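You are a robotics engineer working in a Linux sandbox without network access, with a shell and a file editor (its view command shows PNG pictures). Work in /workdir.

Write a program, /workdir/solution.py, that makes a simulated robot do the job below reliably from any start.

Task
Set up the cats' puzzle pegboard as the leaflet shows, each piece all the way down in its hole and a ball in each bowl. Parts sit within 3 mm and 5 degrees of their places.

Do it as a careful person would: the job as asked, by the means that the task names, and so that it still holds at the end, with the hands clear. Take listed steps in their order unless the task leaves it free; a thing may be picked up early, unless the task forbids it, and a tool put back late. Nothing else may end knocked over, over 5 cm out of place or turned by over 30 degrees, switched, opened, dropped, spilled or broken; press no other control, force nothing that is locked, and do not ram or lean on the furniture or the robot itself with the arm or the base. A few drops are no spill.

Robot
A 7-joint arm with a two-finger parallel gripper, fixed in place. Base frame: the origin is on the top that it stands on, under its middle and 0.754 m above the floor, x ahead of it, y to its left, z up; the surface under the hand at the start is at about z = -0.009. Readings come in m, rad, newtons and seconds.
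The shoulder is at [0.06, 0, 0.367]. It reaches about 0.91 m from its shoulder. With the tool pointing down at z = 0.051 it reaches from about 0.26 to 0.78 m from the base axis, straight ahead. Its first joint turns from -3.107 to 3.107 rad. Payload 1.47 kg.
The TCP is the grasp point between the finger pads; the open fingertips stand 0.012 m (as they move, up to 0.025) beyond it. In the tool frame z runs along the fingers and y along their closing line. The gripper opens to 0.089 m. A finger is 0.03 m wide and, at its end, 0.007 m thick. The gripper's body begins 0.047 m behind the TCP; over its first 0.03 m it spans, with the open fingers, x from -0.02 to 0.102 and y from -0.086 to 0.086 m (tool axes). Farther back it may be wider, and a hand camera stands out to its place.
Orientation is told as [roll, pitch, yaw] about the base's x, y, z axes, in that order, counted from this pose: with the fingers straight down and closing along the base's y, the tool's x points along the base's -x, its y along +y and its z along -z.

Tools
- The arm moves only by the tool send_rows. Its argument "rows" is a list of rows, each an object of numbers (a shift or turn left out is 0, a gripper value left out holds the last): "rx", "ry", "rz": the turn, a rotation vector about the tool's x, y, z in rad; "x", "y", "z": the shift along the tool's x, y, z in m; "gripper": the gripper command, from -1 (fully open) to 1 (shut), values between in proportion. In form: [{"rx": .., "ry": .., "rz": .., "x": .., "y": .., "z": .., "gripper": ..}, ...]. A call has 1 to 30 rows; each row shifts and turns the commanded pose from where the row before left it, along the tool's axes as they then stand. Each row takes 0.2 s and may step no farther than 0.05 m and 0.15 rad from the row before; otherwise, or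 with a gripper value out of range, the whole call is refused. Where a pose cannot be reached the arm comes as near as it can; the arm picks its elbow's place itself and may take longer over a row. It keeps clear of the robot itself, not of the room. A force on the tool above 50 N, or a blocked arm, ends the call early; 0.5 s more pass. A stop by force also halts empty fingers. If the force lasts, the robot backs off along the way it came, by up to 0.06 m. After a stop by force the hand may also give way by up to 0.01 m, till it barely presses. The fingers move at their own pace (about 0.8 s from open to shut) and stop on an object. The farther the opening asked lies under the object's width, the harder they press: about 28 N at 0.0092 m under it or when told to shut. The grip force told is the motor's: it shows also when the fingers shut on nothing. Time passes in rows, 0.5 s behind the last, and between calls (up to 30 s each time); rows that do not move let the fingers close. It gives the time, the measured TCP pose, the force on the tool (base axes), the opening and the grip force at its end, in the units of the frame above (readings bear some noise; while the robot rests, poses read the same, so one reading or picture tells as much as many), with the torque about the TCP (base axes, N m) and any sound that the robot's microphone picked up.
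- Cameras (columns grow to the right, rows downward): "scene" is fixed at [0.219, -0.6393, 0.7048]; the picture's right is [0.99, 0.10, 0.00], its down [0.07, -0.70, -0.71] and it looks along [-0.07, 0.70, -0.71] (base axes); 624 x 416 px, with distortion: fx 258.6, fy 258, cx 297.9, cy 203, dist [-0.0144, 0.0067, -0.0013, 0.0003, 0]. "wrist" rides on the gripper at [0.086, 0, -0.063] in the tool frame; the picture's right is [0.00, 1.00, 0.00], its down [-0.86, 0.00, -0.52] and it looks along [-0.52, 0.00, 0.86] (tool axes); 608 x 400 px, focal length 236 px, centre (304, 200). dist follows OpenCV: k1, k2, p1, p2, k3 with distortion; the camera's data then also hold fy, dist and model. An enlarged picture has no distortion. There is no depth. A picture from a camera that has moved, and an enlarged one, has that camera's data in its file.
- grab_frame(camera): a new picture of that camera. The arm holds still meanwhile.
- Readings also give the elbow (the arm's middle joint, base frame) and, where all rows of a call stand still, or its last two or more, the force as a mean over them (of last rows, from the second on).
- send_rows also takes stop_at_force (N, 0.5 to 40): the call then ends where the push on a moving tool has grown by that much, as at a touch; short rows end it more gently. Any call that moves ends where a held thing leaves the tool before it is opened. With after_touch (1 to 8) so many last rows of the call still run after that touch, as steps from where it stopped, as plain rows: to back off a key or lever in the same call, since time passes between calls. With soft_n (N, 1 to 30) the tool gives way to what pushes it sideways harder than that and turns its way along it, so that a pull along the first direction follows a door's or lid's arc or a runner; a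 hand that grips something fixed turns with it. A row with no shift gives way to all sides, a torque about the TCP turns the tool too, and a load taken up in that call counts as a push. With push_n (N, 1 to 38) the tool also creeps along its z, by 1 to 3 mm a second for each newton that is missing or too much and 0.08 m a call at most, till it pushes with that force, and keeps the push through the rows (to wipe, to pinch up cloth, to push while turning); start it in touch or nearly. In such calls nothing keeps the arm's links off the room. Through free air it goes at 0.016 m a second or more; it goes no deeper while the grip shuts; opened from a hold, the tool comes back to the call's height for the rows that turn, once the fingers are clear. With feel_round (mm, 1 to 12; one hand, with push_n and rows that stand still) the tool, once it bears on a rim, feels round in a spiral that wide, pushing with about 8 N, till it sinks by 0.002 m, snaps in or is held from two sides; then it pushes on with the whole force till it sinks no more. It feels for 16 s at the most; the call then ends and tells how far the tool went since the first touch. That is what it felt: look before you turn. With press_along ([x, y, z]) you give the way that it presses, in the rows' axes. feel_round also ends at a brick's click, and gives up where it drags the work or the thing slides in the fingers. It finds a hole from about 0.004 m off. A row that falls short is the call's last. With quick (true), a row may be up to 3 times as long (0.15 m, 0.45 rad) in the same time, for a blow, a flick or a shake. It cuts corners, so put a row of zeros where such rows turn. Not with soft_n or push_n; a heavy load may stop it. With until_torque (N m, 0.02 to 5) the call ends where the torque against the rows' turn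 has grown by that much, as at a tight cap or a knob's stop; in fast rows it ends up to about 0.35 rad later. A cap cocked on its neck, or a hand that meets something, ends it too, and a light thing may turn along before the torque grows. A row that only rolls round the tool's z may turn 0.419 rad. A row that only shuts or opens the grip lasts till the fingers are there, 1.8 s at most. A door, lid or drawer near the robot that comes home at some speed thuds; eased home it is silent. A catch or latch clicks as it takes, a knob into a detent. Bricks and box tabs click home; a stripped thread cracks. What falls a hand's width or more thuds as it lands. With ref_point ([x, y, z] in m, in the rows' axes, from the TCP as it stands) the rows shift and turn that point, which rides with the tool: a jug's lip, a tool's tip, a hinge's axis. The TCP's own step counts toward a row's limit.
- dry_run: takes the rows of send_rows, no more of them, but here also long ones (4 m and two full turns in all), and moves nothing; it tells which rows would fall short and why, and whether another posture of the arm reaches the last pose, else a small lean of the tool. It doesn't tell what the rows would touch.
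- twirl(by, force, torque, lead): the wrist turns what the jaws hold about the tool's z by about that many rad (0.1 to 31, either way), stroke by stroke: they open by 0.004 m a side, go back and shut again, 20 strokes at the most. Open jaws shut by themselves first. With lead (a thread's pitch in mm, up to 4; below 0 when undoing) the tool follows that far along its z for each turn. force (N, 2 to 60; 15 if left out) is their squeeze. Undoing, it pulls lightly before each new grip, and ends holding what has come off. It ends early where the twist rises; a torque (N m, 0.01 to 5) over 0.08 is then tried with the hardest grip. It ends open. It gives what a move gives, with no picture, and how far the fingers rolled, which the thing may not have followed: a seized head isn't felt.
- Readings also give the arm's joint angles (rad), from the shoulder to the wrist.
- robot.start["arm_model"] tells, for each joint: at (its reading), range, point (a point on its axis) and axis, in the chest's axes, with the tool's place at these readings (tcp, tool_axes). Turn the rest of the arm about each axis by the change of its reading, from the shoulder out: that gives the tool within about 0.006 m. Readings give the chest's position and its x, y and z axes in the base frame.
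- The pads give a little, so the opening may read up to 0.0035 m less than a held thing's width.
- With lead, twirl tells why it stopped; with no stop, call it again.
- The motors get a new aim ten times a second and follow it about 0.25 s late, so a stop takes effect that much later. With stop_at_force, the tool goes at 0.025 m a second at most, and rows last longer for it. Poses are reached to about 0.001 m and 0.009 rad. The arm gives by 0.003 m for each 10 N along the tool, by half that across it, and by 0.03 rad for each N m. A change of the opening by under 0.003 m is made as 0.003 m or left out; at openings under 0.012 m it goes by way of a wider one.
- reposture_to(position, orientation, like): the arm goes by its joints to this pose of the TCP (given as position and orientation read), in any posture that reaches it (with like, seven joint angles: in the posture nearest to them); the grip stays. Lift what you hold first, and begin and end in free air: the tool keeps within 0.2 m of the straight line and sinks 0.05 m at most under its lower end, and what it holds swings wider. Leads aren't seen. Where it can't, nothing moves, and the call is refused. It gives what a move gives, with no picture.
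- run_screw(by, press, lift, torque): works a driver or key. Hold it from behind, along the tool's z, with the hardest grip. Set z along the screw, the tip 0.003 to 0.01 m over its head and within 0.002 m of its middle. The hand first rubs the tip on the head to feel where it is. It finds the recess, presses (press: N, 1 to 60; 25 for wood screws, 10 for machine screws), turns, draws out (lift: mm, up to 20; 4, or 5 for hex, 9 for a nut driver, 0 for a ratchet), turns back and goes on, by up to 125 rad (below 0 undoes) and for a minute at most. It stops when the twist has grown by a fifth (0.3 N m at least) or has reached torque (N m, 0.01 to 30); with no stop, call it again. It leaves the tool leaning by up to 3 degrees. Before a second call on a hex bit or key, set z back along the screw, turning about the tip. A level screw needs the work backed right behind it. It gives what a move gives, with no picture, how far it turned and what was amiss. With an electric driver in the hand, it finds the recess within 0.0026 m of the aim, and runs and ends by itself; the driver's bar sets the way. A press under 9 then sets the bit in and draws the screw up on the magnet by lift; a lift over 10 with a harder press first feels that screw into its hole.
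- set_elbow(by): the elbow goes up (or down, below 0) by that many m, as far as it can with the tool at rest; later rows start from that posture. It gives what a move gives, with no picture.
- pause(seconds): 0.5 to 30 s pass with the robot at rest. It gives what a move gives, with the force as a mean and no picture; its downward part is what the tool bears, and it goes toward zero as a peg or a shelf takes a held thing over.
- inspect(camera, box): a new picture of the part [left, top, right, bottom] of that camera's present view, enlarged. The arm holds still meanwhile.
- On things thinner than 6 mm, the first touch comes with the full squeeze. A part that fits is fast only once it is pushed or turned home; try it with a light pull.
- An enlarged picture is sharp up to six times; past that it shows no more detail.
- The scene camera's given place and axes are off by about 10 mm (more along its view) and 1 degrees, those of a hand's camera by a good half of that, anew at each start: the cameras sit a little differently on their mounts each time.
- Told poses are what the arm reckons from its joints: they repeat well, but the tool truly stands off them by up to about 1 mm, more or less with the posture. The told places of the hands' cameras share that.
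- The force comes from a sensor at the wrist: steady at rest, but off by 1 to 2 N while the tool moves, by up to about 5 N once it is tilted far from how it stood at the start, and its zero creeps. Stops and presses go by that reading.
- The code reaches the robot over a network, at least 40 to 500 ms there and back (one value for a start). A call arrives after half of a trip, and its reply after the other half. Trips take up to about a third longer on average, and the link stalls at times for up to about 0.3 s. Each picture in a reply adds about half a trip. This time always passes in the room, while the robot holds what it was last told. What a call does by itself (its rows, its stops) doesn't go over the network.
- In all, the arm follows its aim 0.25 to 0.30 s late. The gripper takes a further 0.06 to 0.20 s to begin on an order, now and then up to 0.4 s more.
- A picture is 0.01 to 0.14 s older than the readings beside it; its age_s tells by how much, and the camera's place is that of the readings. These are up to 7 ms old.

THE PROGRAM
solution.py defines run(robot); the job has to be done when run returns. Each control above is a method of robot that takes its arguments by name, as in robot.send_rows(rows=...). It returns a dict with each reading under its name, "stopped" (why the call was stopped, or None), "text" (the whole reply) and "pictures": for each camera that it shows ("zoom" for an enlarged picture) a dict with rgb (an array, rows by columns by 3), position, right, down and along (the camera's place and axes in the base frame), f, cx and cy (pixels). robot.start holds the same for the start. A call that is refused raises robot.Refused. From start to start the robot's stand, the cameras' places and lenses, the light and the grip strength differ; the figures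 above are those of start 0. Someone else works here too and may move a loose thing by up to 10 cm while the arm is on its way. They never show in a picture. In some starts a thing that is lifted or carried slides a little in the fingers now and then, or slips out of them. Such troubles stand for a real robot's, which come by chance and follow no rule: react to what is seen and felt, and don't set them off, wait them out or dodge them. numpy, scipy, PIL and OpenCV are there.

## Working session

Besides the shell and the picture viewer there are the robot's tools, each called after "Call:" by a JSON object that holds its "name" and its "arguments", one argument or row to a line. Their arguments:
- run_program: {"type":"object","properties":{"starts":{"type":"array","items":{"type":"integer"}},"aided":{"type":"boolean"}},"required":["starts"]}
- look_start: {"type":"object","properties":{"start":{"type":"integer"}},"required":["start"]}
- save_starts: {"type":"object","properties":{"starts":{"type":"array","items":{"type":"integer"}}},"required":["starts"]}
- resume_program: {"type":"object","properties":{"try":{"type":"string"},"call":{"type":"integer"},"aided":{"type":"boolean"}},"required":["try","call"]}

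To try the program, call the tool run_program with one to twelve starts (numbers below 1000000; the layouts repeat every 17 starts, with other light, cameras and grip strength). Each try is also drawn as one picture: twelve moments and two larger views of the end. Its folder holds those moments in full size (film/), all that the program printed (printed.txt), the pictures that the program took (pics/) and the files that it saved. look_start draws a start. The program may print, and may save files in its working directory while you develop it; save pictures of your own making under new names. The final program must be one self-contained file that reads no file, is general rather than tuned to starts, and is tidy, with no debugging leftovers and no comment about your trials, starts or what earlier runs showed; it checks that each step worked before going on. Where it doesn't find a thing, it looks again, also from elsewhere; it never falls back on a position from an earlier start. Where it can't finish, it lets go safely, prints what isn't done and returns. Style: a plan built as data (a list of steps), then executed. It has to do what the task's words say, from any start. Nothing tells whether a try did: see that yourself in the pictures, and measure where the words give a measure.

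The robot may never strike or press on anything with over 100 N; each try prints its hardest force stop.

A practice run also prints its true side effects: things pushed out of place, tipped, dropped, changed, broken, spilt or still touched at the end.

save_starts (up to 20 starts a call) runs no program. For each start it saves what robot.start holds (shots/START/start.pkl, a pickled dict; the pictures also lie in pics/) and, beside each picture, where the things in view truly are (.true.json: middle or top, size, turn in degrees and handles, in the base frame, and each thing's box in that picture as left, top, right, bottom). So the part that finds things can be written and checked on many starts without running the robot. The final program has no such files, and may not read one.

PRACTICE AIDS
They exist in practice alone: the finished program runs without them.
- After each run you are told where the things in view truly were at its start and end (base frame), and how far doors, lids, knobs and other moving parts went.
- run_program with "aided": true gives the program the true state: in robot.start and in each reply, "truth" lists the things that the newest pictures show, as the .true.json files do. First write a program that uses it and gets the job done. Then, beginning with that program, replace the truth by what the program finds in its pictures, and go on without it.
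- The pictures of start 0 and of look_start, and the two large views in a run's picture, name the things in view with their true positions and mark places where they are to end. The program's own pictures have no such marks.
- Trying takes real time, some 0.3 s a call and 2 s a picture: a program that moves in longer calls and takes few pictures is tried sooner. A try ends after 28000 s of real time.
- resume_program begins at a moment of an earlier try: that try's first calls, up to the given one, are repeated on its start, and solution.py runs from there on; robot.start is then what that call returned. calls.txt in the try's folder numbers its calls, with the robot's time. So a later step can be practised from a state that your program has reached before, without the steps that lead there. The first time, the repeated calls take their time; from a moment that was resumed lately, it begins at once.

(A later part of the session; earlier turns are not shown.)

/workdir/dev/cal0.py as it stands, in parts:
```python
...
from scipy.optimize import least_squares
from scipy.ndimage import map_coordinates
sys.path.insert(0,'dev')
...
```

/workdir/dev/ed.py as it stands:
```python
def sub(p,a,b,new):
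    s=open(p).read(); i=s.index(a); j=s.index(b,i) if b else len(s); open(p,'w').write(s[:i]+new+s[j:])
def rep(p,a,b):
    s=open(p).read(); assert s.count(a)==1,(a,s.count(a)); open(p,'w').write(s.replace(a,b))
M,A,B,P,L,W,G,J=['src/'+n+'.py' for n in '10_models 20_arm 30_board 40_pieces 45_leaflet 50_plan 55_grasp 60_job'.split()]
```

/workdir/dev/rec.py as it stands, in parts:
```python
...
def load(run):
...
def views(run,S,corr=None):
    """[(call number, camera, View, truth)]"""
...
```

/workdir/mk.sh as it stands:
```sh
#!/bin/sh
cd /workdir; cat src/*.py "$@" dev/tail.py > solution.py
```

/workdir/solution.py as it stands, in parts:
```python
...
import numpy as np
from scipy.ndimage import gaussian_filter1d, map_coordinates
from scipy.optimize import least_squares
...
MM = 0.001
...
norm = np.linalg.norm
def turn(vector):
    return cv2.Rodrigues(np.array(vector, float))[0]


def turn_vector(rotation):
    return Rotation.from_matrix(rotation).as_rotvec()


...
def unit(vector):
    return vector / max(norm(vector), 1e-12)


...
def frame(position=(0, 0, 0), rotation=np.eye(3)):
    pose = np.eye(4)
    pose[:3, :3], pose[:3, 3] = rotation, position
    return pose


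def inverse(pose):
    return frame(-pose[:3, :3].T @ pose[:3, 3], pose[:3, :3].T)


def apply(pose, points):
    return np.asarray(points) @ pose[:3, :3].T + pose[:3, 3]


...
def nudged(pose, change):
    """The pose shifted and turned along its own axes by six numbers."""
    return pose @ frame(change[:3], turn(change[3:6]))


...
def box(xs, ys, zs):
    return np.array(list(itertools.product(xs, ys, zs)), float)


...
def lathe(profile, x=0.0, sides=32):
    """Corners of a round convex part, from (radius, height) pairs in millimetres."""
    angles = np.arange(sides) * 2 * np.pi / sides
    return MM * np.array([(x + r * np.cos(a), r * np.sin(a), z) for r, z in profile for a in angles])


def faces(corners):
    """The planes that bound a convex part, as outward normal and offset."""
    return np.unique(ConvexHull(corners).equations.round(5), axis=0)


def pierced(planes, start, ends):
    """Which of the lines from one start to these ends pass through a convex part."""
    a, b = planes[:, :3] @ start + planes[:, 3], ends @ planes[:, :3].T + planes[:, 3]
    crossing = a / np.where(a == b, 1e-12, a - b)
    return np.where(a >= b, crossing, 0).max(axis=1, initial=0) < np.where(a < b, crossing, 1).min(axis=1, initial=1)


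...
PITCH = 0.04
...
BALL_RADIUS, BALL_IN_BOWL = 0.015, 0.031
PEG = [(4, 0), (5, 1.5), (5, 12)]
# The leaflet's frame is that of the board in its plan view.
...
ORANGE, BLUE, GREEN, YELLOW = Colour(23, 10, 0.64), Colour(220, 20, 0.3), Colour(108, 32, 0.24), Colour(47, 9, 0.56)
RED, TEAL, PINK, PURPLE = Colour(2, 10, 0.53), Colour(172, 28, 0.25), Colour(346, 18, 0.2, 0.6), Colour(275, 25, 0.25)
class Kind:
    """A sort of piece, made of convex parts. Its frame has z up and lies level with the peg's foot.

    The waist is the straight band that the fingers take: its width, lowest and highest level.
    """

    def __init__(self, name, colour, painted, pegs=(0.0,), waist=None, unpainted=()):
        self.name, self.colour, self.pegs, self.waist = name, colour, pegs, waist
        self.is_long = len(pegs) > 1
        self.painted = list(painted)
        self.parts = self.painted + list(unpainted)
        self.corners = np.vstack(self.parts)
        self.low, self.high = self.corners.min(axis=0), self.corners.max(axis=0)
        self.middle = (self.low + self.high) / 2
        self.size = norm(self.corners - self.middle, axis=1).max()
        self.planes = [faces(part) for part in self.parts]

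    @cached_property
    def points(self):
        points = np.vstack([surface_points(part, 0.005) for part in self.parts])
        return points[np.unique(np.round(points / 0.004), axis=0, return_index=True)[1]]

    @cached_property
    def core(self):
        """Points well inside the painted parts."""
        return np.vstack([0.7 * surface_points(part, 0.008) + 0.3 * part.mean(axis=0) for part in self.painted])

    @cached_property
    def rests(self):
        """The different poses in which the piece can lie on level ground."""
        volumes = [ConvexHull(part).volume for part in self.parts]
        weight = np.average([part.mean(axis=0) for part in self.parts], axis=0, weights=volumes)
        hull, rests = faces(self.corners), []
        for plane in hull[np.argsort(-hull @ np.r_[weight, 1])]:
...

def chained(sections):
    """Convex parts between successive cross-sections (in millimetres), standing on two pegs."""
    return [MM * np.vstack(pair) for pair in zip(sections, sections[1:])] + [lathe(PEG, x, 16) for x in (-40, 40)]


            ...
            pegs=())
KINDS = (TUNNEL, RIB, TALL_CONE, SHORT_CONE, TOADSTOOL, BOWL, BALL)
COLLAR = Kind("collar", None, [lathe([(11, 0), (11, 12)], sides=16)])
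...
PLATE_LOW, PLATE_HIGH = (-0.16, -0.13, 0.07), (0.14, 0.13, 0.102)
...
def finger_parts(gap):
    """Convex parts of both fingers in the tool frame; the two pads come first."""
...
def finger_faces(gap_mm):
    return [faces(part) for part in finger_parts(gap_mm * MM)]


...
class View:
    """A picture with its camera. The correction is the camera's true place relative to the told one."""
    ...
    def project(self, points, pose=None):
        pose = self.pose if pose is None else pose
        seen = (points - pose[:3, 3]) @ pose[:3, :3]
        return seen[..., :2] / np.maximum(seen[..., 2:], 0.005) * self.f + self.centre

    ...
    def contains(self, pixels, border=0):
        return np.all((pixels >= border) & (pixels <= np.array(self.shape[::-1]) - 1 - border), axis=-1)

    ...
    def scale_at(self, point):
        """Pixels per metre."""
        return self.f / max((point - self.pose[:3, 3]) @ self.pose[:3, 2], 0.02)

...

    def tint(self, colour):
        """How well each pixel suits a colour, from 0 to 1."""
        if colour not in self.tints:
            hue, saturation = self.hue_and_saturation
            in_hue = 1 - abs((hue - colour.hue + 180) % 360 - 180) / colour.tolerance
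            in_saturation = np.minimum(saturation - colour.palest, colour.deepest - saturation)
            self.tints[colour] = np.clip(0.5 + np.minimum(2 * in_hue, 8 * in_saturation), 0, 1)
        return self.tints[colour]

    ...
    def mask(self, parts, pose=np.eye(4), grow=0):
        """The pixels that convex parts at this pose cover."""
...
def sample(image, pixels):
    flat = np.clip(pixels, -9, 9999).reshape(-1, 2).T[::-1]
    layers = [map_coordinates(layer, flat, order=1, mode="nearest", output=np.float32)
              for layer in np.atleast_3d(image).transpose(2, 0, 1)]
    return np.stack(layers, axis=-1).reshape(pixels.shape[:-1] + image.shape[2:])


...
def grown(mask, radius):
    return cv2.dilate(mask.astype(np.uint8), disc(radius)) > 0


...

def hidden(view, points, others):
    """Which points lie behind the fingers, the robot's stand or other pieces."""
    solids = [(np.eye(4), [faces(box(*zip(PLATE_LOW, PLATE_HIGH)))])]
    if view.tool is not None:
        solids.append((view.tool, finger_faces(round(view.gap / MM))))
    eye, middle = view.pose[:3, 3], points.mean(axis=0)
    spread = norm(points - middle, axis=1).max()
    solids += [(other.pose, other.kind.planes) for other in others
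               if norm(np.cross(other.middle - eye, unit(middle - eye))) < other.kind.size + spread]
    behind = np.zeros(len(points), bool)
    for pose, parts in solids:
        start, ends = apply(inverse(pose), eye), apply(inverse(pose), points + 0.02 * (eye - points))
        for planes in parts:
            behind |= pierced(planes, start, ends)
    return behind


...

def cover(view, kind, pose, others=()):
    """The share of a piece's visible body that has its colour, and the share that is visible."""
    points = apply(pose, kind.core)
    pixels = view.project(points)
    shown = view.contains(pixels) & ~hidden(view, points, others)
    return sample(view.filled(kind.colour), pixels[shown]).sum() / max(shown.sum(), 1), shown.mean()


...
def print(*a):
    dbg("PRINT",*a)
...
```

View /workdir/tmp/m.png

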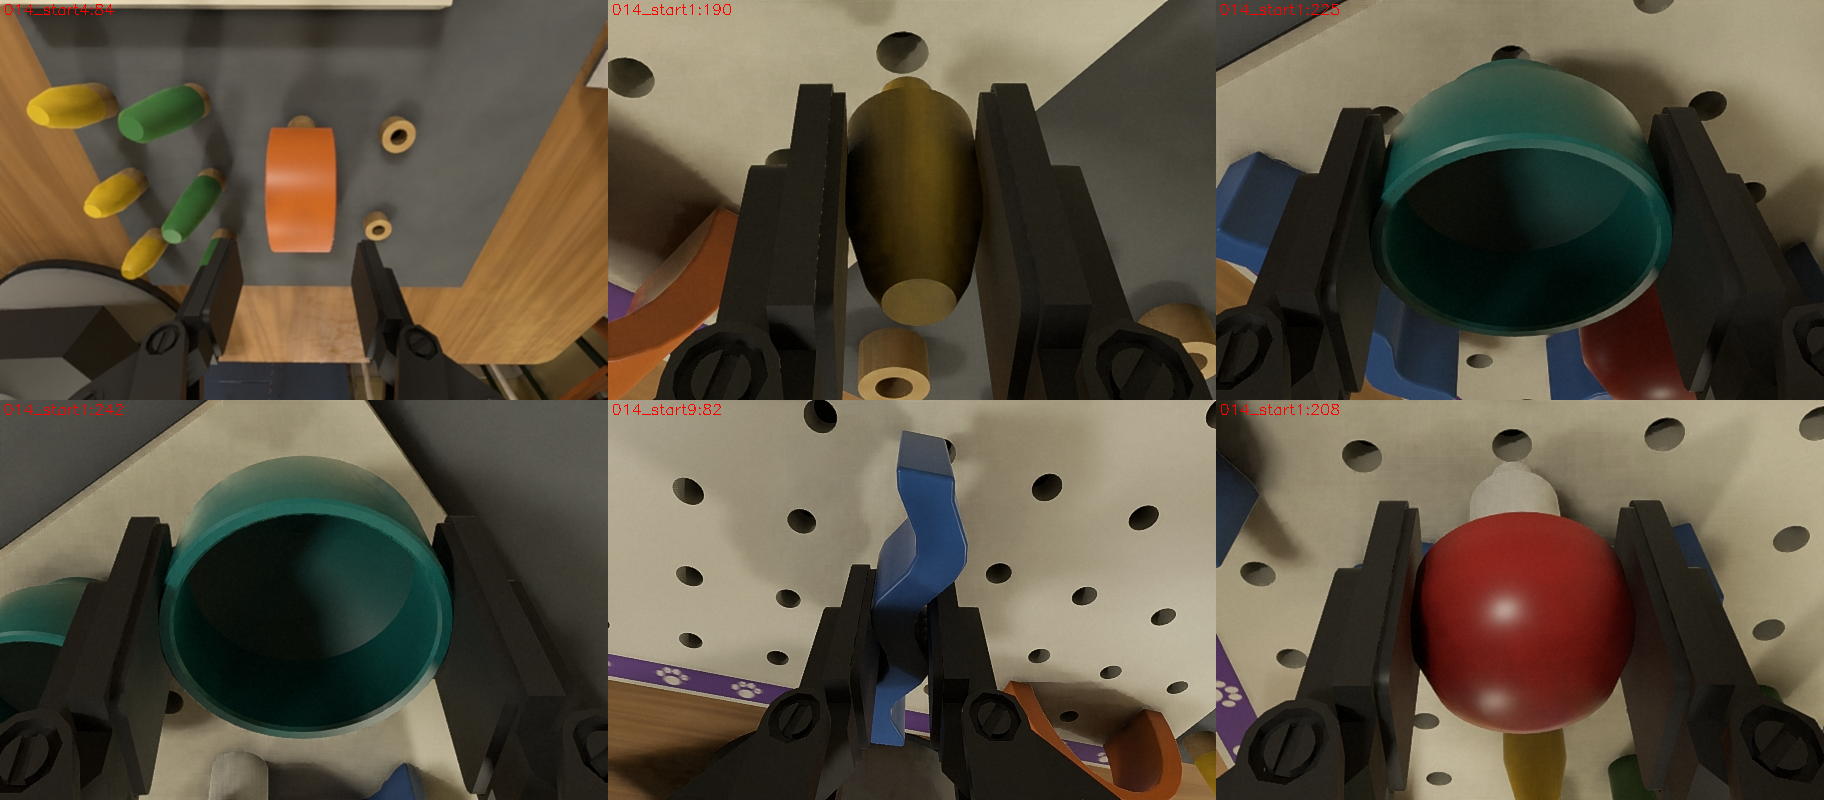

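```bash
cd /workdir && cp -r src src_014 && python - <<'E'
exec(open('dev/ed.py').read())
rep(M,'''    The waist is the straight band that the fingers take: its width, lowest and highest level.
    """

    def __init__(self, name, colour, painted, pegs=(0.0,), waist=None, unpainted=()):
        self.name, self.colour, self.pegs, self.waist = name, colour, pegs, waist
''','''    The waist is the straight band that the fingers take: its width, lowest and highest level.
    The creases are its sharp edges, as lines through points.
    """

    def __init__(self, name, colour, painted, pegs=(0.0,), waist=None, unpainted=(), creases=()):
        self.name, self.colour, self.pegs, self.waist, self.creases = name, colour, pegs, waist, creases
''')
sub(M,'def chained(sections):','KINDS = (','''def long_kind(name, colour, sections):
    """A piece on two pegs, given by its four-cornered cross-sections in millimetres."""
    sections = MM * np.array(sections)
    parts = [np.vstack(pair) for pair in zip(sections, sections[1:])] + [lathe(PEG, x, 16) for x in (-40, 40)]
    creases = [*sections.transpose(1, 0, 2), *sections[[0, -1]][:, [0, 1, 3, 2, 0]]]
    return Kind(name, colour, parts, pegs=(-PITCH, PITCH), creases=creases)


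def rib_wave(x):
    return 0.004 * np.sin(2 * np.pi * x / PITCH)


def ring(radius, height):
    return lathe([(radius, height)] * 2)[:33]


TUNNEL = long_kind("arched tunnel", ORANGE, [
    [(a * np.cos(t), y, 12 + b * np.sin(t)) for a, b in ((46, 48), (34, 43)) for y in (-20, 20)]
    for t in np.linspace(0, np.pi, 17)])
RIB = long_kind("wavy rib", BLUE, [box([x], rib_wave(x * MM) / MM + np.array([-6, 6]), (12, 40)) for x in range(-50, 51, 5)])
TALL_CONE = Kind("tall cone", GREEN, [lathe([(11, 12), (11, 36), (7.3, 64), (5, 68)]), lathe(PEG)],
                 waist=(0.022, 0.012, 0.036), creases=[ring(5, 68)])
SHORT_CONE = Kind("short cone", YELLOW, [lathe([(11, 12), (11, 30), (7.5, 40), (5, 44)]), lathe(PEG)],
                  waist=(0.022, 0.012, 0.030), creases=[ring(5, 44)])
TOADSTOOL = Kind("toadstool peg", RED, [lathe([(20, 38), (20, 49), (15, 56), (6, 60)])],
                 waist=(0.040, 0.038, 0.049), unpainted=[lathe([(10, 12), (10, 38)]), lathe(PEG)])
BOWL = Kind("paw bowl", TEAL, [lathe([(18, 15.5), (27, 29.5), (27, 46)]), lathe([(18, 12), (18, 15.5)]), lathe(PEG)],
            waist=(0.054, 0.030, 0.046), creases=[ring(24, 46)])
BALL = Kind("rattle ball", PINK, [lathe([(15 * np.sin(t), 15 * np.cos(t)) for t in np.linspace(0.1, np.pi - 0.1, 15)])],
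            pegs=())
''')
rep(B,'''    def tint(self, colour):''','''    @cached_property
    def slopes(self):
        """Products of the colour gradients (xx, xy, yy), in units of what the picture's grain gives."""
        image = cv2.GaussianBlur(np.sqrt(self.rgb.astype(np.float32) + 10), (0, 0), 0.9)
        dx, dy = (cv2.Sobel(image, -1, *order) for order in ((1, 0), (0, 1)))
        products = np.dstack([np.sum(a * b, axis=2) for a, b in ((dx, dx), (dx, dy), (dy, dy))])
        return products / (np.percentile(products[..., 0] + products[..., 2], 30) + 0.02)

    def tint(self, colour):''')
sub(P,'def hidden(view, points, others):','def cover(','''def behind(eye, points, solids):
    """Which points are hidden from the eye by these solids, each a pose and the faces of its convex parts."""
    nearer = points + 0.001 * (eye - points) / norm(eye - points, axis=1, keepdims=True)
    covered = np.zeros(len(points), bool)
    for pose, parts in solids:
        start, ends = apply(inverse(pose), eye), apply(inverse(pose), nearer)
        for planes in parts:
            covered |= pierced(planes, start, ends)
    return covered


def hidden(view, points, others):
    """Which points lie behind the fingers, the robot's stand or other pieces."""
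    eye, middle = view.pose[:3, 3], points.mean(axis=0)
    spread = norm(points - middle, axis=1).max()
    solids = [(other.pose, other.kind.planes) for other in others
              if norm(np.cross(other.middle - eye, unit(middle - eye))) < other.kind.size + spread]
    robot = [(np.eye(4), [faces(box(*zip(PLATE_LOW, PLATE_HIGH)))]), (view.tool, finger_faces(round(view.gap / MM)))]
    return behind(eye, points, solids + robot)


def marks_along(view, line, pose, spacing):
    """Points of a line (in the piece's frame) evenly spaced in the picture, each with its normal there."""
    sides = np.diff(view.project(apply(pose, line)), axis=0)
    along = np.r_[0, np.cumsum(norm(sides, axis=1))]
    marks = np.arange(spacing / 2, min(along[-1], 3000), spacing)
    sides = sides[np.searchsorted(along, marks) - 1]
    return np.c_[np.transpose([np.interp(marks, along, axis) for axis in line.T]),
                 sides[:, ::-1] * (1, -1) / norm(sides, axis=1, keepdims=True)]


def model_edges(view, kind, pose):
    """Points on a piece's outline and creases, their normals in the picture, and which of them end its colour."""
    spacing = max(1.5, 0.0012 * view.scale_at(apply(pose, kind.middle)))

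    def inside(marks, parts, aside):
        pixels = view.project(apply(pose, marks[:, :3])) + np.multiply.outer(aside, marks[:, 3:])
        return sample(view.mask(parts, pose).astype(np.float32), pixels).min(axis=0) > 0.3

    def outline(parts, whole):
        rings = [part[cv2.convexHull(np.float32(view.project(apply(pose, part))), returnPoints=False).ravel()] for part in parts]
        marks = np.vstack([np.zeros((0, 5))] + [marks_along(view, np.r_[line, line[:1]], pose, spacing) for line in rings])
        return marks[~inside(marks, whole, [2])]

    painted, unpainted = outline(kind.painted, kind.painted), outline(kind.parts[len(kind.painted):], kind.parts)
    creases = np.vstack([np.zeros((0, 5))] + [marks_along(view, line, pose, spacing) for line in kind.creases])
    creases = creases[inside(creases, kind.parts, [-3, 3])]
    creases = creases[~behind(view.pose[:3, 3], apply(pose, creases[:, :3]), [(pose, kind.planes)])]
    marks = np.vstack([painted, unpainted, creases])
    return marks[:, :3], marks[:, 3:], np.arange(len(marks)) < len(painted)


class Edges:
    """The visible edge points of a piece at a pose, each with the edges that the picture shows within reach of it."""

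    def __init__(self, view, kind, pose, others, reach):
        self.view, self.scale = view, view.scale_at(apply(pose, kind.middle))
        points, normals, ends_colour = model_edges(view, kind, pose)
        pixels = view.project(apply(pose, points))
        shown = view.contains(pixels, 4)
        if shown.any():
            shown &= ~hidden(view, apply(pose, points), others)
        self.shown = shown.sum() / max(len(shown), 1)
        self.points, self.normals, self.pixels = points[shown], normals[shown], pixels[shown]
        self.offsets, self.clearness = self.search(kind.colour, ends_colour[shown], max(6, round(reach * self.scale)))

    def search(self, colour, ends_colour, reach):
        """The clearest edges that cross each normal squarely: how far off they lie, and how clear they are."""
        steps = np.arange(-reach - 3, reach + 4)
        lines = self.pixels[:, None] + steps[:, None] * self.normals[:, None]
        xx, xy, yy = np.moveaxis(sample(self.view.slopes, lines), 2, 0)
        nx, ny = self.normals.T[..., None]
        across = np.maximum(xx * nx ** 2 + 2 * xy * nx * ny + yy * ny ** 2, 1e-6)
        square = np.maximum(across - 3 * (xx + yy - across), 0)[:, 3:-3]
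        before, here, after = np.log(across[:, 2:-4]), np.log(across[:, 3:-3]), np.log(across[:, 4:-2])
        offsets = steps[3:-3] + np.clip((after - before) / np.maximum(2 * (2 * here - before - after), 1e-6), -1, 1)
        tint = sample(self.view.tint(colour), lines)
        suits = np.where(ends_colour[:, None], 0.6 + 0.4 * (tint[:, :-6] - tint[:, 6:]), 0.6)
        clearness = (here > before) * (here >= after) * square / (square + 15) * suits
        best = np.argsort(-clearness * (1 - 0.3 * abs(steps[3:-3]) / reach), axis=1)[:, :6]
        return np.take_along_axis(offsets, best, axis=1) / self.scale, np.take_along_axis(clearness, best, axis=1)

    def travel(self, pose):
        """How far each point goes along its normal when the piece takes this pose."""
        return np.sum((self.view.project(apply(pose, self.points)) - self.pixels) * self.normals, axis=1) / self.scale


def fit_outline(views, kind, pose, slack, others=(), about=None, reach=0.008):
    """Moves a piece onto its edges in the views. Slack is its play along and round the axes of `about`.

    Many guesses are drawn to the edges side by side, under a blur that shrinks; the best one is kept.
    """
    about = frame(apply(pose, kind.middle)) if about is None else about
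    slack = np.array(slack, float)

    def moved(x):
        return nudged(about, x * slack) @ inverse(about) @ pose

    x = np.zeros(6)
    for search, scatter in ((reach, 0.8), (reach / 2, 0.3), (0.0015, 0.05)):
        edges = [Edges(view, kind, moved(x), others, search) for view in views]
        offsets, clearness = np.vstack([each.offsets for each in edges]), np.vstack([each.clearness for each in edges])
        slope = np.vstack([np.transpose([each.travel(moved(x + 1e-3 * step)) / 1e-3 for step in np.eye(6)]) for each in edges])
        finest = max(0.00025, 0.6 / max(each.scale for each in edges))
        guesses = scatter * np.random.default_rng(0).normal(size=(24, 6)) * np.linspace(0, 1.5, 24)[:, None]
        for blur in np.geomspace(max(search / 5, finest), finest, 16):
            votes = clearness * np.exp(-0.5 * ((offsets - (guesses @ slope.T)[..., None]) / blur) ** 2)
            support = votes.sum(axis=2)
            scores = np.log1p(support / 0.15).sum(axis=1) - 2 * np.sum((x + guesses) ** 2, axis=1)
            weights = support / (support + 0.15) / (2 * blur) ** 2
            aims = np.sum(votes * offsets, axis=2) / (support + 1e-12)
            stiffness = slope.T * weights[:, None] @ slope + np.eye(6)
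            guesses = np.linalg.solve(stiffness, (weights * aims @ slope - x)[..., None])[..., 0]
        x = x + guesses[np.argmax(scores)]
    return moved(x)


def agreement(view, kind, pose, others=()):
    """The share of a piece's visible edges that the picture confirms, and the share that is visible."""
    edges = Edges(view, kind, pose, others, 0.001)
    confirmed = (edges.clearness > 0.15) & (abs(edges.offsets) < max(0.0005, 1.0 / edges.scale))
    return confirmed.any(axis=1).sum() / max(len(confirmed), 8), edges.shown


''')
rep(M,'from scipy.ndimage import gaussian_filter1d, map_coordinates','from scipy.ndimage import map_coordinates')
E
./mk.sh && cat > dev/hand_test.py <<'E'
import sys; sys.path[:0]=['.','dev']
import pickle,numpy as np,time,viz,cv2
import solution as S
D=pickle.load(open('tmp/hand.pkl','rb')); K={k.name:k for k in S.KINDS}
def view(d): return S.View(d['pic'],d['corr'],d['tool'],d['gap'],d['white'])
def fit(d,kind=None):
    kind=kind or K[d['kind']]; v=view(d); e=d['exp']
    return v,S.fit_outline([v],kind,e,(.004,.001,.004,.01,.12,.1 if d['kind']=='wavy rib' else .02*kind.is_long),about=e@S.frame(kind.middle),reach=.008)
if __name__=='__main__':
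  if len(sys.argv)>1:
    ims=[]
    for i in map(int,sys.argv[1:]):
        v,p=fit(D[i]); ims.append(viz.draw(S,v,[(K[D[i]['kind']],p,(0,0,255))],sc=1.5))
    viz.sheet(ims,2)
  else:
    R={}; t=time.time()
    for i,d in enumerate(D):
        if d['tilt0']>4: continue
        kind=K[d['kind']]; v,p=fit(d); e=d['exp']
        err=e[:3,:3].T@(S.apply(p,kind.middle)-d['centre'])*1000; tl=np.degrees(S.turn_vector((S.inverse(e)@p)[:3,:3]))[1]
        s=np.sign(e[:3,0]@d['tool'][:3,0]); err[:2]*=s; tl*=s
        te=np.degrees(np.arccos(min(p[2,2],1)))-d['tilt']; a=S.agreement(v,kind,p)[0]
        R.setdefault(kind.name,[]).append([*err,tl if d['tilt']<2 else te,a])
        if np.linalg.norm(err)>2.2 or abs(te)>2 or a<.55: print(i,d['run'][5:],d['call'],kind.name,err.round(1),round(te,1),round(a,2))
    for k,r in R.items(): print(k,len(r),'median',np.median(r,0).round(2),'std',np.std(r,0).round(2))
    print((time.time()-t)/len(D))
E
cat > dev/viz.py <<'E'
import cv2,numpy as np
def draw(S,v,items,img=None,sc=1):
    img=cv2.resize(v.rgb[...,::-1],None,fx=sc,fy=sc,interpolation=cv2.INTER_CUBIC) if img is None else img
    img=np.uint8(255*(img/255.)**.7)
    for k,p,c in items:
        pts=S.model_edges(v,k,p)[0]
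        for u in (v.project(S.apply(p,pts))+.5)*sc-.5:
            if 0<=u[0]<img.shape[1]-1 and 0<=u[1]<img.shape[0]-1: cv2.circle(img,(int(round(u[0])),int(round(u[1]))),int(sc>1.2),c,-1)
    return img
def sheet(ims,n,out='tmp/m.png'):
    H=max(i.shape[0] for i in ims);W=max(i.shape[1] for i in ims)
    L=[cv2.copyMakeBorder(i,0,H-i.shape[0],0,W-i.shape[1],0) for i in ims]
    while len(L)%n: L.append(L[0]*0)
    cv2.imwrite(out,np.vstack([np.hstack(L[i:i+n]) for i in range(0,len(L),n)]))
E
python dev/hand_test.py | tail -32
```

```text
18 014_start10 148 tall cone [-2.1  0.4 -1.6] 2.8 0.87
28 014_start12 306 wavy rib [-2.1 -0.7 -1.6] -0.6 0.75
40 014_start13 78 wavy rib [-2.  -0.8 -2.5] 0.4 0.8
41 014_start13 97 wavy rib [-0.1 -0.9 -2.7] 0.1 0.87
42 014_start13 115 tall cone [-2.1 -0.4 -1.1] 0.9 0.92
53 014_start14 105 wavy rib [-1.6 -0.7 -1.5] 0.9 0.81
77 014_start3 133 wavy rib [-3.  -0.4 -1.6] -0.7 0.74
78 014_start3 152 wavy rib [-1.5 -0.3 -1.9] 0.9 0.8
89 014_start4 57 wavy rib [-2.4  0.2 -1.1] 1.1 0.83
107 014_start5 63 wavy rib [-1.8 -0.4 -1.4] 0.6 0.84
132 014_start9 82 wavy rib [-1.2 -0.5 -1.8] 0.6 0.82
arched tunnel 8 median [-0.53  0.14 -0.44  0.61  0.9 ] std [0.46 0.28 0.47 0.55 0.03]
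wavy rib 19 median [-1.18 -0.46 -1.63  0.6   0.83] std [0.87 0.38 0.5  0.63 0.04]
tall cone 33 median [-0.64 -0.11 -0.57 -0.5   0.88] std [0.57 0.36 0.5  0.47 0.03]
short cone 32 median [-0.7   0.01 -0.6  -0.52  0.96] std [0.38 0.4  0.52 0.21 0.02]
toadstool peg 12 median [-0.16  0.04 -0.59 -0.08  0.92] std [0.36 0.33 0.49 0.23 0.03]
paw bowl 40 median [-0.06  0.09 -0.64  0.26  0.92] std [0.44 0.38 0.41 0.33 0.03]
0.0796693127730797
```

```bash
cd /workdir && python dev/hand_test.py 18 132 9 10
```

```text
(no output)
```

View /workdir/tmp/m.png

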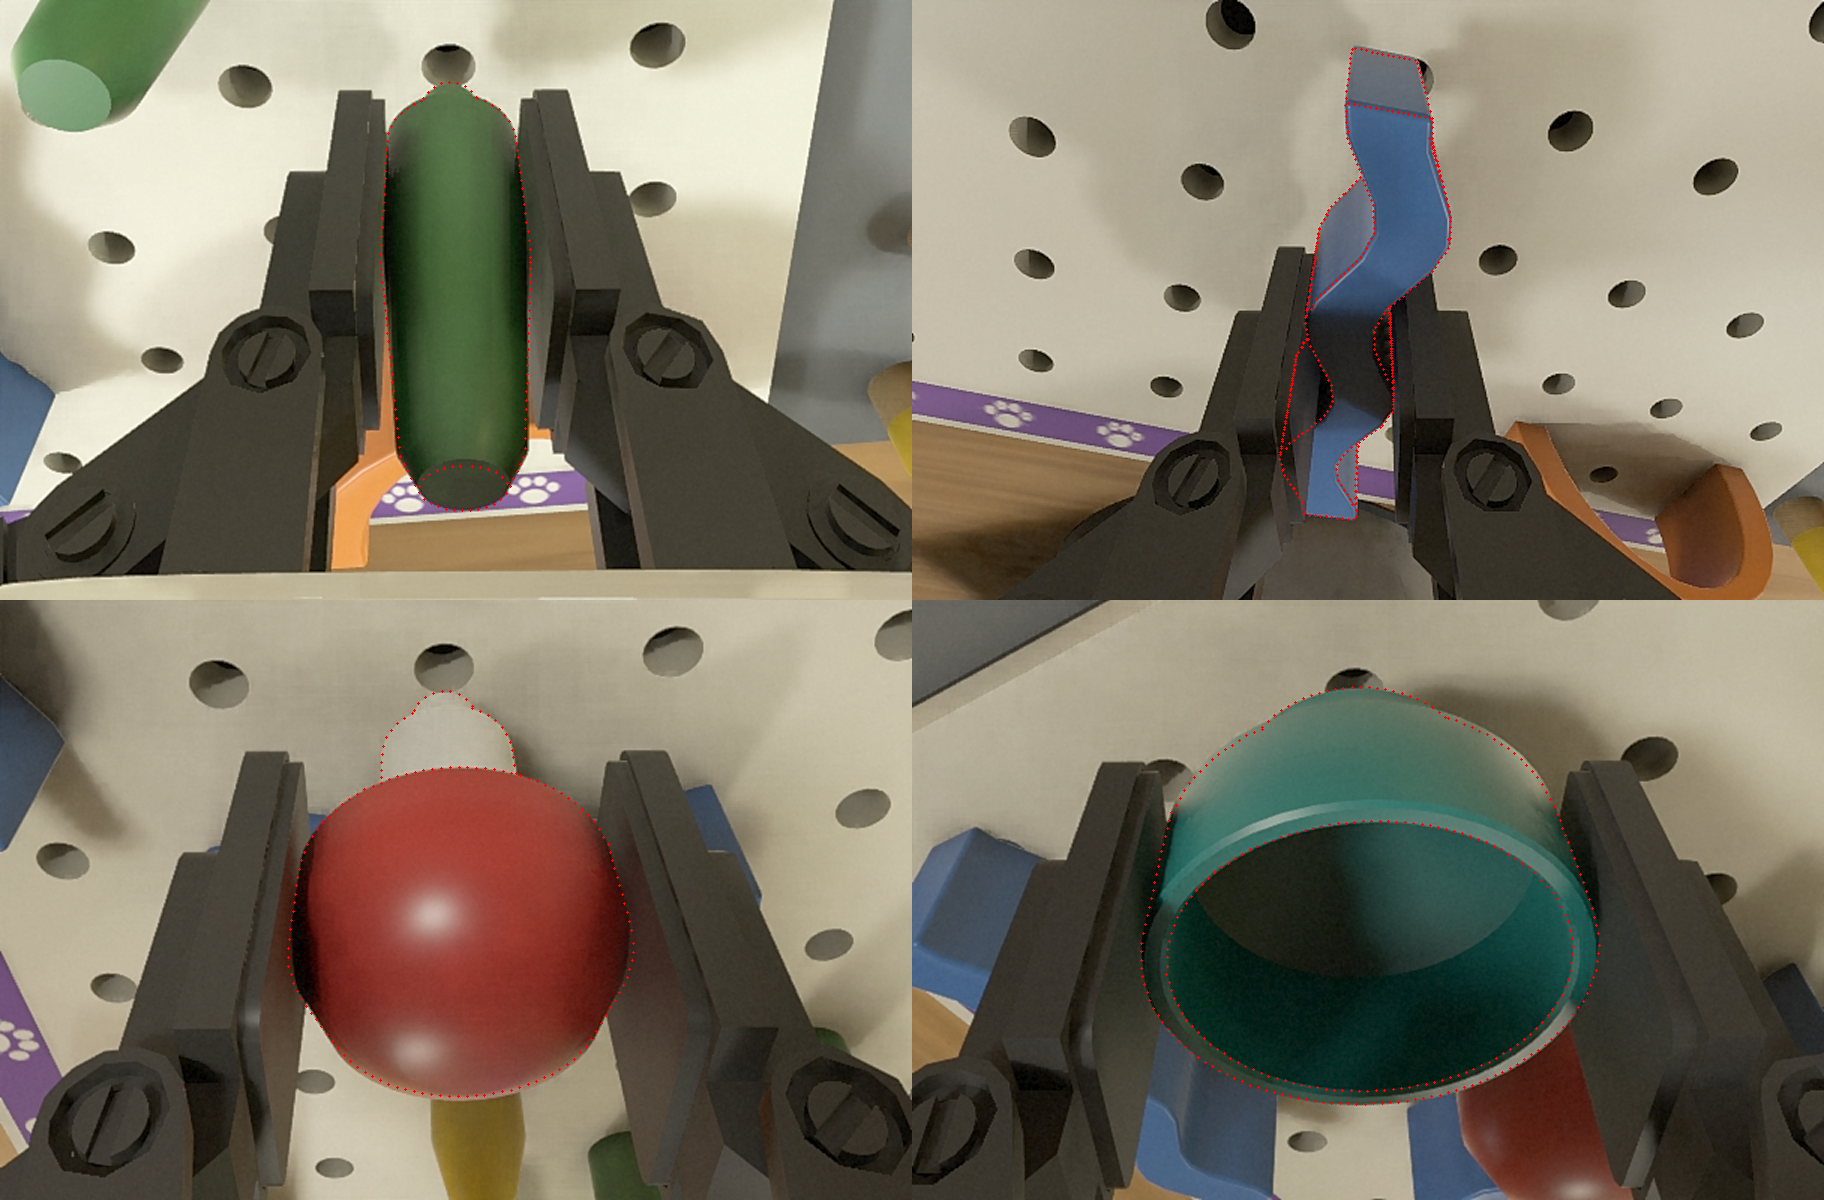

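```bash
cd /workdir && cat > dev/model_fit.py <<'E'
import sys; sys.path[:0]=['.','dev']
from hand_test import *
L=S.lathe; PEG=[(4,0),(5,1),(5,12)]
models={
'tall cone':([11,36,7.3,64,5.5],lambda p:S.Kind('tall cone',S.GREEN,[L([(p[0],12),(p[0],p[1]),(p[2],p[3]),(p[4],68)]),L(PEG)],creases=[S.ring(p[4],68)])),
'short cone':([11,30,7.5,40,5],lambda p:S.Kind('short cone',S.YELLOW,[L([(p[0],12),(p[0],p[1]),(p[2],p[3]),(p[4],44)]),L(PEG)],creases=[S.ring(p[4],44)])),
'toadstool peg':([20,38,49,15,56,6,10],lambda p:S.Kind('t',S.RED,[L([(p[0],p[1]),(p[0],p[2]),(p[3],p[4]),(p[5],60)])],unpainted=[L([(p[6],12),(p[6],38)]),L(PEG)])),
'paw bowl':([18,15.5,27,29.5,45,26.2,24,45.5],lambda p:S.Kind('b',S.TEAL,[L([(p[0],p[1]),(p[2],p[3]),(p[2],p[4]),(p[5],46)]),L([(p[0],12),(p[0],p[1])]),L(PEG)],creases=[S.ring(p[6],p[7])])),
'wavy rib':([4,5.8,12.2,39.8,49.8],lambda p:S.long_kind('r',S.BLUE,[S.box([np.clip(x,-p[4],p[4])],S.rib_wave(x*.001)*250*p[0]+np.array([-p[1],p[1]]),(p[2],p[3])) for x in range(-50,51,5)])),
'arched tunnel':([46,48,34,43,20,12],lambda p:S.long_kind('a',S.ORANGE,[[(a*np.cos(t),y,p[5]+b*np.sin(t)) for a,b in ((p[0],p[1]),(p[2],p[3])) for y in (-p[4],p[4])] for t in np.linspace(0,np.pi,17)]))}
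for name in sys.argv[1:]:
    p,mk=models[name]; p=np.array(p,float); ds=[d for d in D if d['kind']==name and d['tilt0']<1 and d['tilt']<1]; ds=ds[::max(1,len(ds)//10)]; vs=[view(d) for d in ds]
    def cost(p,show=False):
        k=mk(p); k.middle=K[name].middle; c=[];E=[]
        for d,v in zip(ds,vs):
            e=d['exp']; q=S.fit_outline([v],k,e,(.004,.001,.004,.01,.12,.1 if name=='wavy rib' else .02*k.is_long),about=e@S.frame(k.middle),reach=.005)
            ed=S.Edges(v,k,q,(),.001); c.append(((ed.clearness>.15)*np.exp(-.5*(ed.offsets/.00015)**2)).max(1).mean())
            s=np.sign(e[:3,0]@d['tool'][:3,0]); err=e[:3,:3].T@(S.apply(q,k.middle)-d['centre'])*1000; E.append([s*err[0],err[2],s*np.degrees(S.turn_vector((S.inverse(e)@q)[:3,:3]))[1]])
        b=np.mean(E,0)
        if show: print(name,p.round(2).tolist(),round(np.mean(c),3),b.round(2),flush=True)
        return -np.mean(c)+.03*np.sum(b**2)
    best=cost(p,True)
    for step in (.5,.25,.12):
        for _ in range(2):
            for i in range(len(p)):
                for s in (step,-step):
                    q=p.copy(); q[i]+=s; c=cost(q)
                    if c<best-.001: best,p=c,q; break
    cost(p,True)
E
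export OMP_NUM_THREADS=1 OPENBLAS_NUM_THREADS=1; (timeout 550 python dev/model_fit.py 'tall cone' 'short cone' 'toadstool peg' 'paw bowl' & timeout 550 python dev/model_fit.py 'wavy rib' 'arched tunnel'; wait)
```

```text
wavy rib [4.0, 5.8, 12.2, 39.8, 49.8] 0.525 [-0.04 -0.35  0.19]
tall cone [11.0, 36.0, 7.3, 64.0, 5.5] 0.467 [-1.89 -1.22 -1.92]
tall cone [10.38, 34.38, 7.3, 64.37, 5.0] 0.707 [ 0.85  0.27 -0.23]
short cone [11.0, 30.0, 7.5, 40.0, 5.0] 0.608 [-0.77 -0.72 -0.13]
wavy rib [4.0, 5.8, 11.95, 39.55, 49.67] 0.541 [ 0.07 -0.01  0.22]
arched tunnel [46.0, 48.0, 34.0, 43.0, 20.0, 12.0] 0.712 [-0.42 -0.25  0.72]
short cone [11.0, 30.5, 7.0, 40.62, 5.0] 0.645 [-0.37 -0.3   0.26]
toadstool peg [20.0, 38.0, 49.0, 15.0, 56.0, 6.0, 10.0] 0.654 [-0.13 -0.37  0.14]
arched tunnel [46.0, 48.0, 34.0, 43.0, 20.0, 12.0] 0.712 [-0.42 -0.25  0.72]
toadstool peg [20.0, 38.0, 50.12, 15.0, 56.0, 6.0, 10.12] 0.709 [-0.07 -0.22  0.3 ]
paw bowl [18.0, 15.5, 27.0, 29.5, 45.0, 26.2, 24.0, 45.5] 0.57 [0.23 0.26 0.55]
paw bowl [18.0, 15.5, 27.0, 30.5, 45.38, 26.58, 24.0, 45.5] 0.692 [-0.02 -0.07  0.27]
```

```bash
cd /workdir && export OMP_NUM_THREADS=1 OPENBLAS_NUM_THREADS=1; cat > tmp/prof.py <<'E'
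import sys; sys.path[:0]=['.','dev']
from hand_test import *
L=S.lathe; PEG=[(4,0),(5,1),(5,12)]
for name,prof in (('tall cone',[(11,12),(11,36),(7.3,64),(5,68)]),('tall cone',[(11,12),(11,30),(7.7,64),(5,68)]),('short cone',[(11,12),(11,30),(7.7,40),(5,44)])):
    k=S.Kind(name,K[name].colour,[L(prof),L(PEG)],creases=[S.ring(*prof[-1])]); Z=[];O=[];E=[]
    for d in D:
        if d['kind']!=name or d['tilt']>0: continue
        v=view(d); e=d['exp']; q=S.fit_outline([v],k,e,(.001,.001,0,.003,0,0),about=e,reach=.002)
        ed=S.Edges(v,k,q,(),.001); j=np.argmax(ed.clearness*np.exp(-.5*(ed.offsets/.0005)**2),1); i=np.arange(len(j)); ok=(ed.clearness[i,j]>.2)&(abs(ed.normals[:,0])>.8)
        Z+=list(ed.points[ok,2]*1000); O+=list(ed.offsets[i,j][ok]*1000)
        _,q=fit(d,k); s=np.sign(e[:3,0]@d['tool'][:3,0]); err=e[:3,:3].T@(S.apply(q,k.middle)-d['centre'])*1000; E.append([s*err[0],err[2],s*np.degrees(S.turn_vector((S.inverse(e)@q)[:3,:3]))[1],S.agreement(v,k,q)[0]])
    Z,O=np.array(Z),np.array(O)
    print(prof,np.mean(E,0).round(2),np.std(E,0).round(2)); print(' ',[(z,round(float(np.median(O[abs(Z-z)<2])),2)) for z in range(12,70,4) if (abs(Z-z)<2).sum()>5])
E
python tmp/prof.py
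```

```text
[(11, 12), (11, 36), (7.3, 64), (5, 68)] [-0.77 -0.52 -0.38  0.88] [0.52 0.46 0.23 0.03]
  [(12, -0.07), (16, -0.07), (20, -0.08), (24, -0.13), (28, -0.21), (32, -0.4), (36, -0.55), (40, -0.51), (44, -0.5), (48, -0.37), (52, -0.25), (56, -0.16), (60, -0.01), (64, 0.05), (68, -0.09)]
[(11, 12), (11, 30), (7.7, 64), (5, 68)] [-1.36 -0.96 -1.02  0.95] [0.48 0.43 0.25 0.02]
  [(12, -0.07), (16, -0.06), (20, -0.13), (24, -0.19), (28, -0.26), (32, -0.22), (36, -0.18), (40, -0.2), (44, -0.24), (48, -0.28), (52, -0.28), (56, -0.29), (60, -0.31), (64, -0.35), (68, -0.17)]
[(11, 12), (11, 30), (7.7, 40), (5, 44)] [-1.08 -1.06 -0.46  0.95] [0.38 0.51 0.2  0.02]
  [(12, -0.04), (16, -0.07), (20, -0.12), (24, -0.12), (28, -0.23), (32, -0.46), (36, -0.33), (40, -0.23), (44, -0.05)]
```

```bash
cd /workdir && export OMP_NUM_THREADS=1 OPENBLAS_NUM_THREADS=1; python - <<'E'
s=open('tmp/prof.py').read()
a=s.index("(('tall cone'"); b=s.index(":\n    k=")
s=s[:a]+"[('tall cone',[(10.93,12),(10.93,z),(r,64),(4.95,68)]) for z,r in ((24,7.45),(26,7.45),(26,7.25))]+[('short cone',[(10.93,12),(10.93,z),(r,40),(4.95,44)]) for z,r in ((26,7.45),(28,7.45),(28,7.25))]"+s[b:]
exec(s)
E
```

```text
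[(10.93, 12), (10.93, 24), (7.45, 64), (4.95, 68)] [0.59 0.35 0.88 0.96] [0.45 0.42 0.13 0.02]
  [(12, -0.07), (16, -0.07), (20, -0.13), (24, -0.15), (28, 0.08), (32, 0.25), (36, 0.31), (40, 0.26), (44, 0.18), (48, 0.12), (52, 0.09), (56, 0.04), (60, -0.01), (64, -0.11), (68, -0.08)]
[(10.93, 12), (10.93, 26), (7.45, 64), (4.95, 68)] [0.3  0.16 0.61 0.96] [0.45 0.42 0.14 0.02]
  [(12, -0.07), (16, -0.09), (20, -0.13), (24, -0.19), (28, -0.1), (32, 0.11), (36, 0.18), (40, 0.15), (44, 0.09), (48, 0.04), (52, 0.03), (56, -0.0), (60, -0.02), (64, -0.11), (68, -0.08)]
[(10.93, 12), (10.93, 26), (7.25, 64), (4.95, 68)] [0.91 0.6  1.24 0.96] [0.44 0.41 0.16 0.02]
  [(12, -0.08), (16, -0.06), (20, -0.14), (24, -0.21), (28, -0.09), (32, 0.15), (36, 0.23), (40, 0.23), (44, 0.2), (48, 0.17), (52, 0.19), (56, 0.18), (60, 0.2), (64, 0.11), (68, -0.04)]
[(10.93, 12), (10.93, 26), (7.45, 40), (4.95, 44)] [0.52 0.52 1.08 0.97] [0.42 0.41 0.22 0.02]
  [(12, -0.01), (16, -0.1), (20, -0.15), (24, -0.15), (28, 0.12), (32, 0.35), (36, 0.18), (40, -0.03), (44, -0.08)]
[(10.93, 12), (10.93, 28), (7.45, 40), (4.95, 44)] [0.03 0.04 0.59 0.96] [0.39 0.43 0.18 0.02]
  [(12, -0.02), (16, -0.12), (20, -0.16), (24, -0.17), (28, -0.18), (32, 0.02), (36, -0.01), (40, -0.05), (44, -0.07)]
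[(10.93, 12), (10.93, 28), (7.25, 40), (4.95, 44)] [0.36 0.39 0.91 0.96] [0.4  0.42 0.19 0.02]
  [(12, 0.01), (16, -0.1), (20, -0.16), (24, -0.17), (28, -0.16), (32, 0.09), (36, 0.14), (40, 0.13), (44, -0.05)]
```

```bash
cd /workdir && export OMP_NUM_THREADS=1 OPENBLAS_NUM_THREADS=1; python - <<'E'
exec(open('dev/ed.py').read())
sub(M,'RIB = long_kind','BALL = Kind(','''RIB = long_kind("wavy rib", BLUE, [
    box([0.994 * x], rib_wave(x * MM) / MM + np.array([-5.8, 5.8]), (12, 39.6)) for x in range(-50, 51, 5)])
TALL_CONE, SHORT_CONE = (
    Kind(name, colour, [lathe([(10.9, 12), (10.9, 28), (7.55, top - 4), (5, top)]), lathe(PEG)],
         waist=(0.022, 0.012, 0.029), creases=[ring(5, top)])
    for name, colour, top in (("tall cone", GREEN, 68), ("short cone", YELLOW, 44)))
TOADSTOOL = Kind("toadstool peg", RED, [lathe([(20, 38), (20, 50), (15, 56), (6, 60)])],
                 waist=(0.040, 0.038, 0.050), unpainted=[lathe([(10, 12), (10, 38)]), lathe(PEG)])
BOWL = Kind("paw bowl", TEAL, [lathe([(18, 15.5), (27, 30.5), (27, 45.4), (26.5, 46)]), lathe([(18, 12), (18, 15.5)]), lathe(PEG)],
            waist=(0.054, 0.030, 0.046), creases=[ring(24, 45.5)])
''')
rep(M,'PEG = [(4, 0), (5, 1.5), (5, 12)]','PEG = [(4, 0), (5, 1), (5, 12)]')
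rep(P,'nearer = points + 0.001 *','nearer = points + 0.0015 *')
E
./mk.sh; python dev/hand_test.py | tail -9; cat dev/e8.py; cat > tmp/col.py <<'E'
import sys; sys.path[:0]=['.','dev']
import rec,glob,numpy as np,cv2
import solution as S
K={k.name:k for k in S.KINDS}; H={}
for run in sorted(glob.glob('runs/014_start*')):
    vs,board,start=rec.views(run,S); log=open(run+'/log.txt').read().split('\n')
    white=np.array([l for l in log if 'leaflet' in l][-1].split('[')[-1].strip(' ]').split(),float)
    for c,cam,v,truth in vs[9::3]:
        if v.f>300: continue
        v.white=white; h,s=v.hue_and_saturation; ms=[]
        for t in truth:
            if t['name'] in K:
                k=K[t['name']]; R=S.turn(np.radians(t['yaw'] or 0)*S.Z); ms.append((k.name if t['tilt']<3 or k is S.BALL else 'x',v.mask(k.painted[:1] if not k.is_long else k.painted[:-2],S.frame(np.array(t['centre'])-R@k.middle,R))))
        n=sum(S.grown(m,2).astype(int) for _,m in ms)+v.mask(S.finger_parts(v.gap),v.tool,3)
        for name,m in ms:
            m=~S.grown(~m,2)&(n==1); H.setdefault(name,[]).append(np.c_[h[m],s[m]][::5])
        H.setdefault('bg',[]).append(np.c_[h[n==0],s[n==0]][::100])
img=np.zeros((300,1440,3),np.uint8)
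cols={'bg':(90,90,90),'arched tunnel':(0,128,255),'wavy rib':(255,80,0),'tall cone':(0,200,0),'short cone':(0,255,255),'toadstool peg':(0,0,255),'paw bowl':(200,200,0),'rattle ball':(255,128,255)}
for name,c in cols.items():
    a=np.vstack(H[name]); hh=np.histogram2d((1-a[:,1])*100,(a[:,0]+60)%360,(100,360),((0,100),(0,360)))[0]/len(a)
    m=cv2.resize(np.uint8(hh>(1e-4 if name=='bg' else 3e-4)),(1440,300),interpolation=0)
    if name=='bg': img[m>0]=c
    else:
        cv2.drawContours(img,cv2.findContours(m,cv2.RETR_EXTERNAL,1)[0],-1,c,1); q=K[name].colour; x=(q.hue+60)%360
        cv2.rectangle(img,(int((x-q.tolerance)*4),int((1-q.palest)*300)),(int((x+q.tolerance)*4),int((1-q.deepest)*300)),(255,255,255),1)
for h in range(-60,300,20): cv2.putText(img,str(h),((h+60)*4,295),0,.4,(255,255,255))
cv2.imwrite('tmp/m.png',img)
E
python tmp/col.py
```

```text
arched tunnel 8 median [-0.53  0.23 -0.46  0.59  0.86] std [0.46 0.29 0.47 0.56 0.03]
wavy rib 19 median [-0.06 -0.23 -0.31  0.15  0.85] std [0.59 0.4  0.46 0.62 0.04]
tall cone 33 median [-0.06 -0.08 -0.21 -0.05  0.96] std [0.46 0.38 0.42 0.15 0.02]
short cone 32 median [-0.13 -0.03 -0.05  0.31  0.96] std [0.42 0.39 0.47 0.17 0.02]
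toadstool peg 12 median [ 0.03  0.04 -0.28  0.12  0.85] std [0.36 0.34 0.42 0.24 0.02]
paw bowl 40 median [-0.01  0.08 -0.12  0.09  0.88] std [0.48 0.37 0.4  0.39 0.04]
0.07502600077925058
_full=run
def run(robot):
    if abs(robot.start['position'][0]-.4041)>1e-4: return _full(robot)
    job=Job(robot); job.prepare()
    H=job.handler; arm=H.arm; L=job.lookout; w=job.world
    piece=[p for p in w.pieces if p.kind is TUNNEL][0]
    g=min(grasps(TUNNEL),key=lambda g:norm(g.tool[:3,3]-(.032,0,.054))+abs(g.tool[0,2]+.174))
    se=TransferSearch(w,[piece],frame()); st=se.pick(piece,g); tr=Transfer(piece,g,st,st)
    H.pick(tr); H.move([shifted(arm.goal,.018*Z)],step=.004); H.move([shifted(arm.goal,.08*Z)],step=.02)
    for y,z in ((0,.06),(-.115,.06),(0,.025)):
        a=frame((.215,y,z))@inverse(H.held)
        H.move([shifted(a,.05*Z),a],step=.02)
        H.move([shifted(a,-.05*X)],step=.002,stop_at_force=3); dbg('touch',y,z,H.piece.pose[:3,3].round(4),round(1e3*box_distance(apply(H.piece.pose,TUNNEL.points),PLATE_LOW,PLATE_HIGH).min(),1),arm.reading['stopped'])
        L.view(); H.move([a],step=.02)
    H.move([shifted(st.tool,.1*Z),shifted(st.tool,.024*Z)],step=.02); H.insert(st.tool@inverse(g.tool)); H.let_go()
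```

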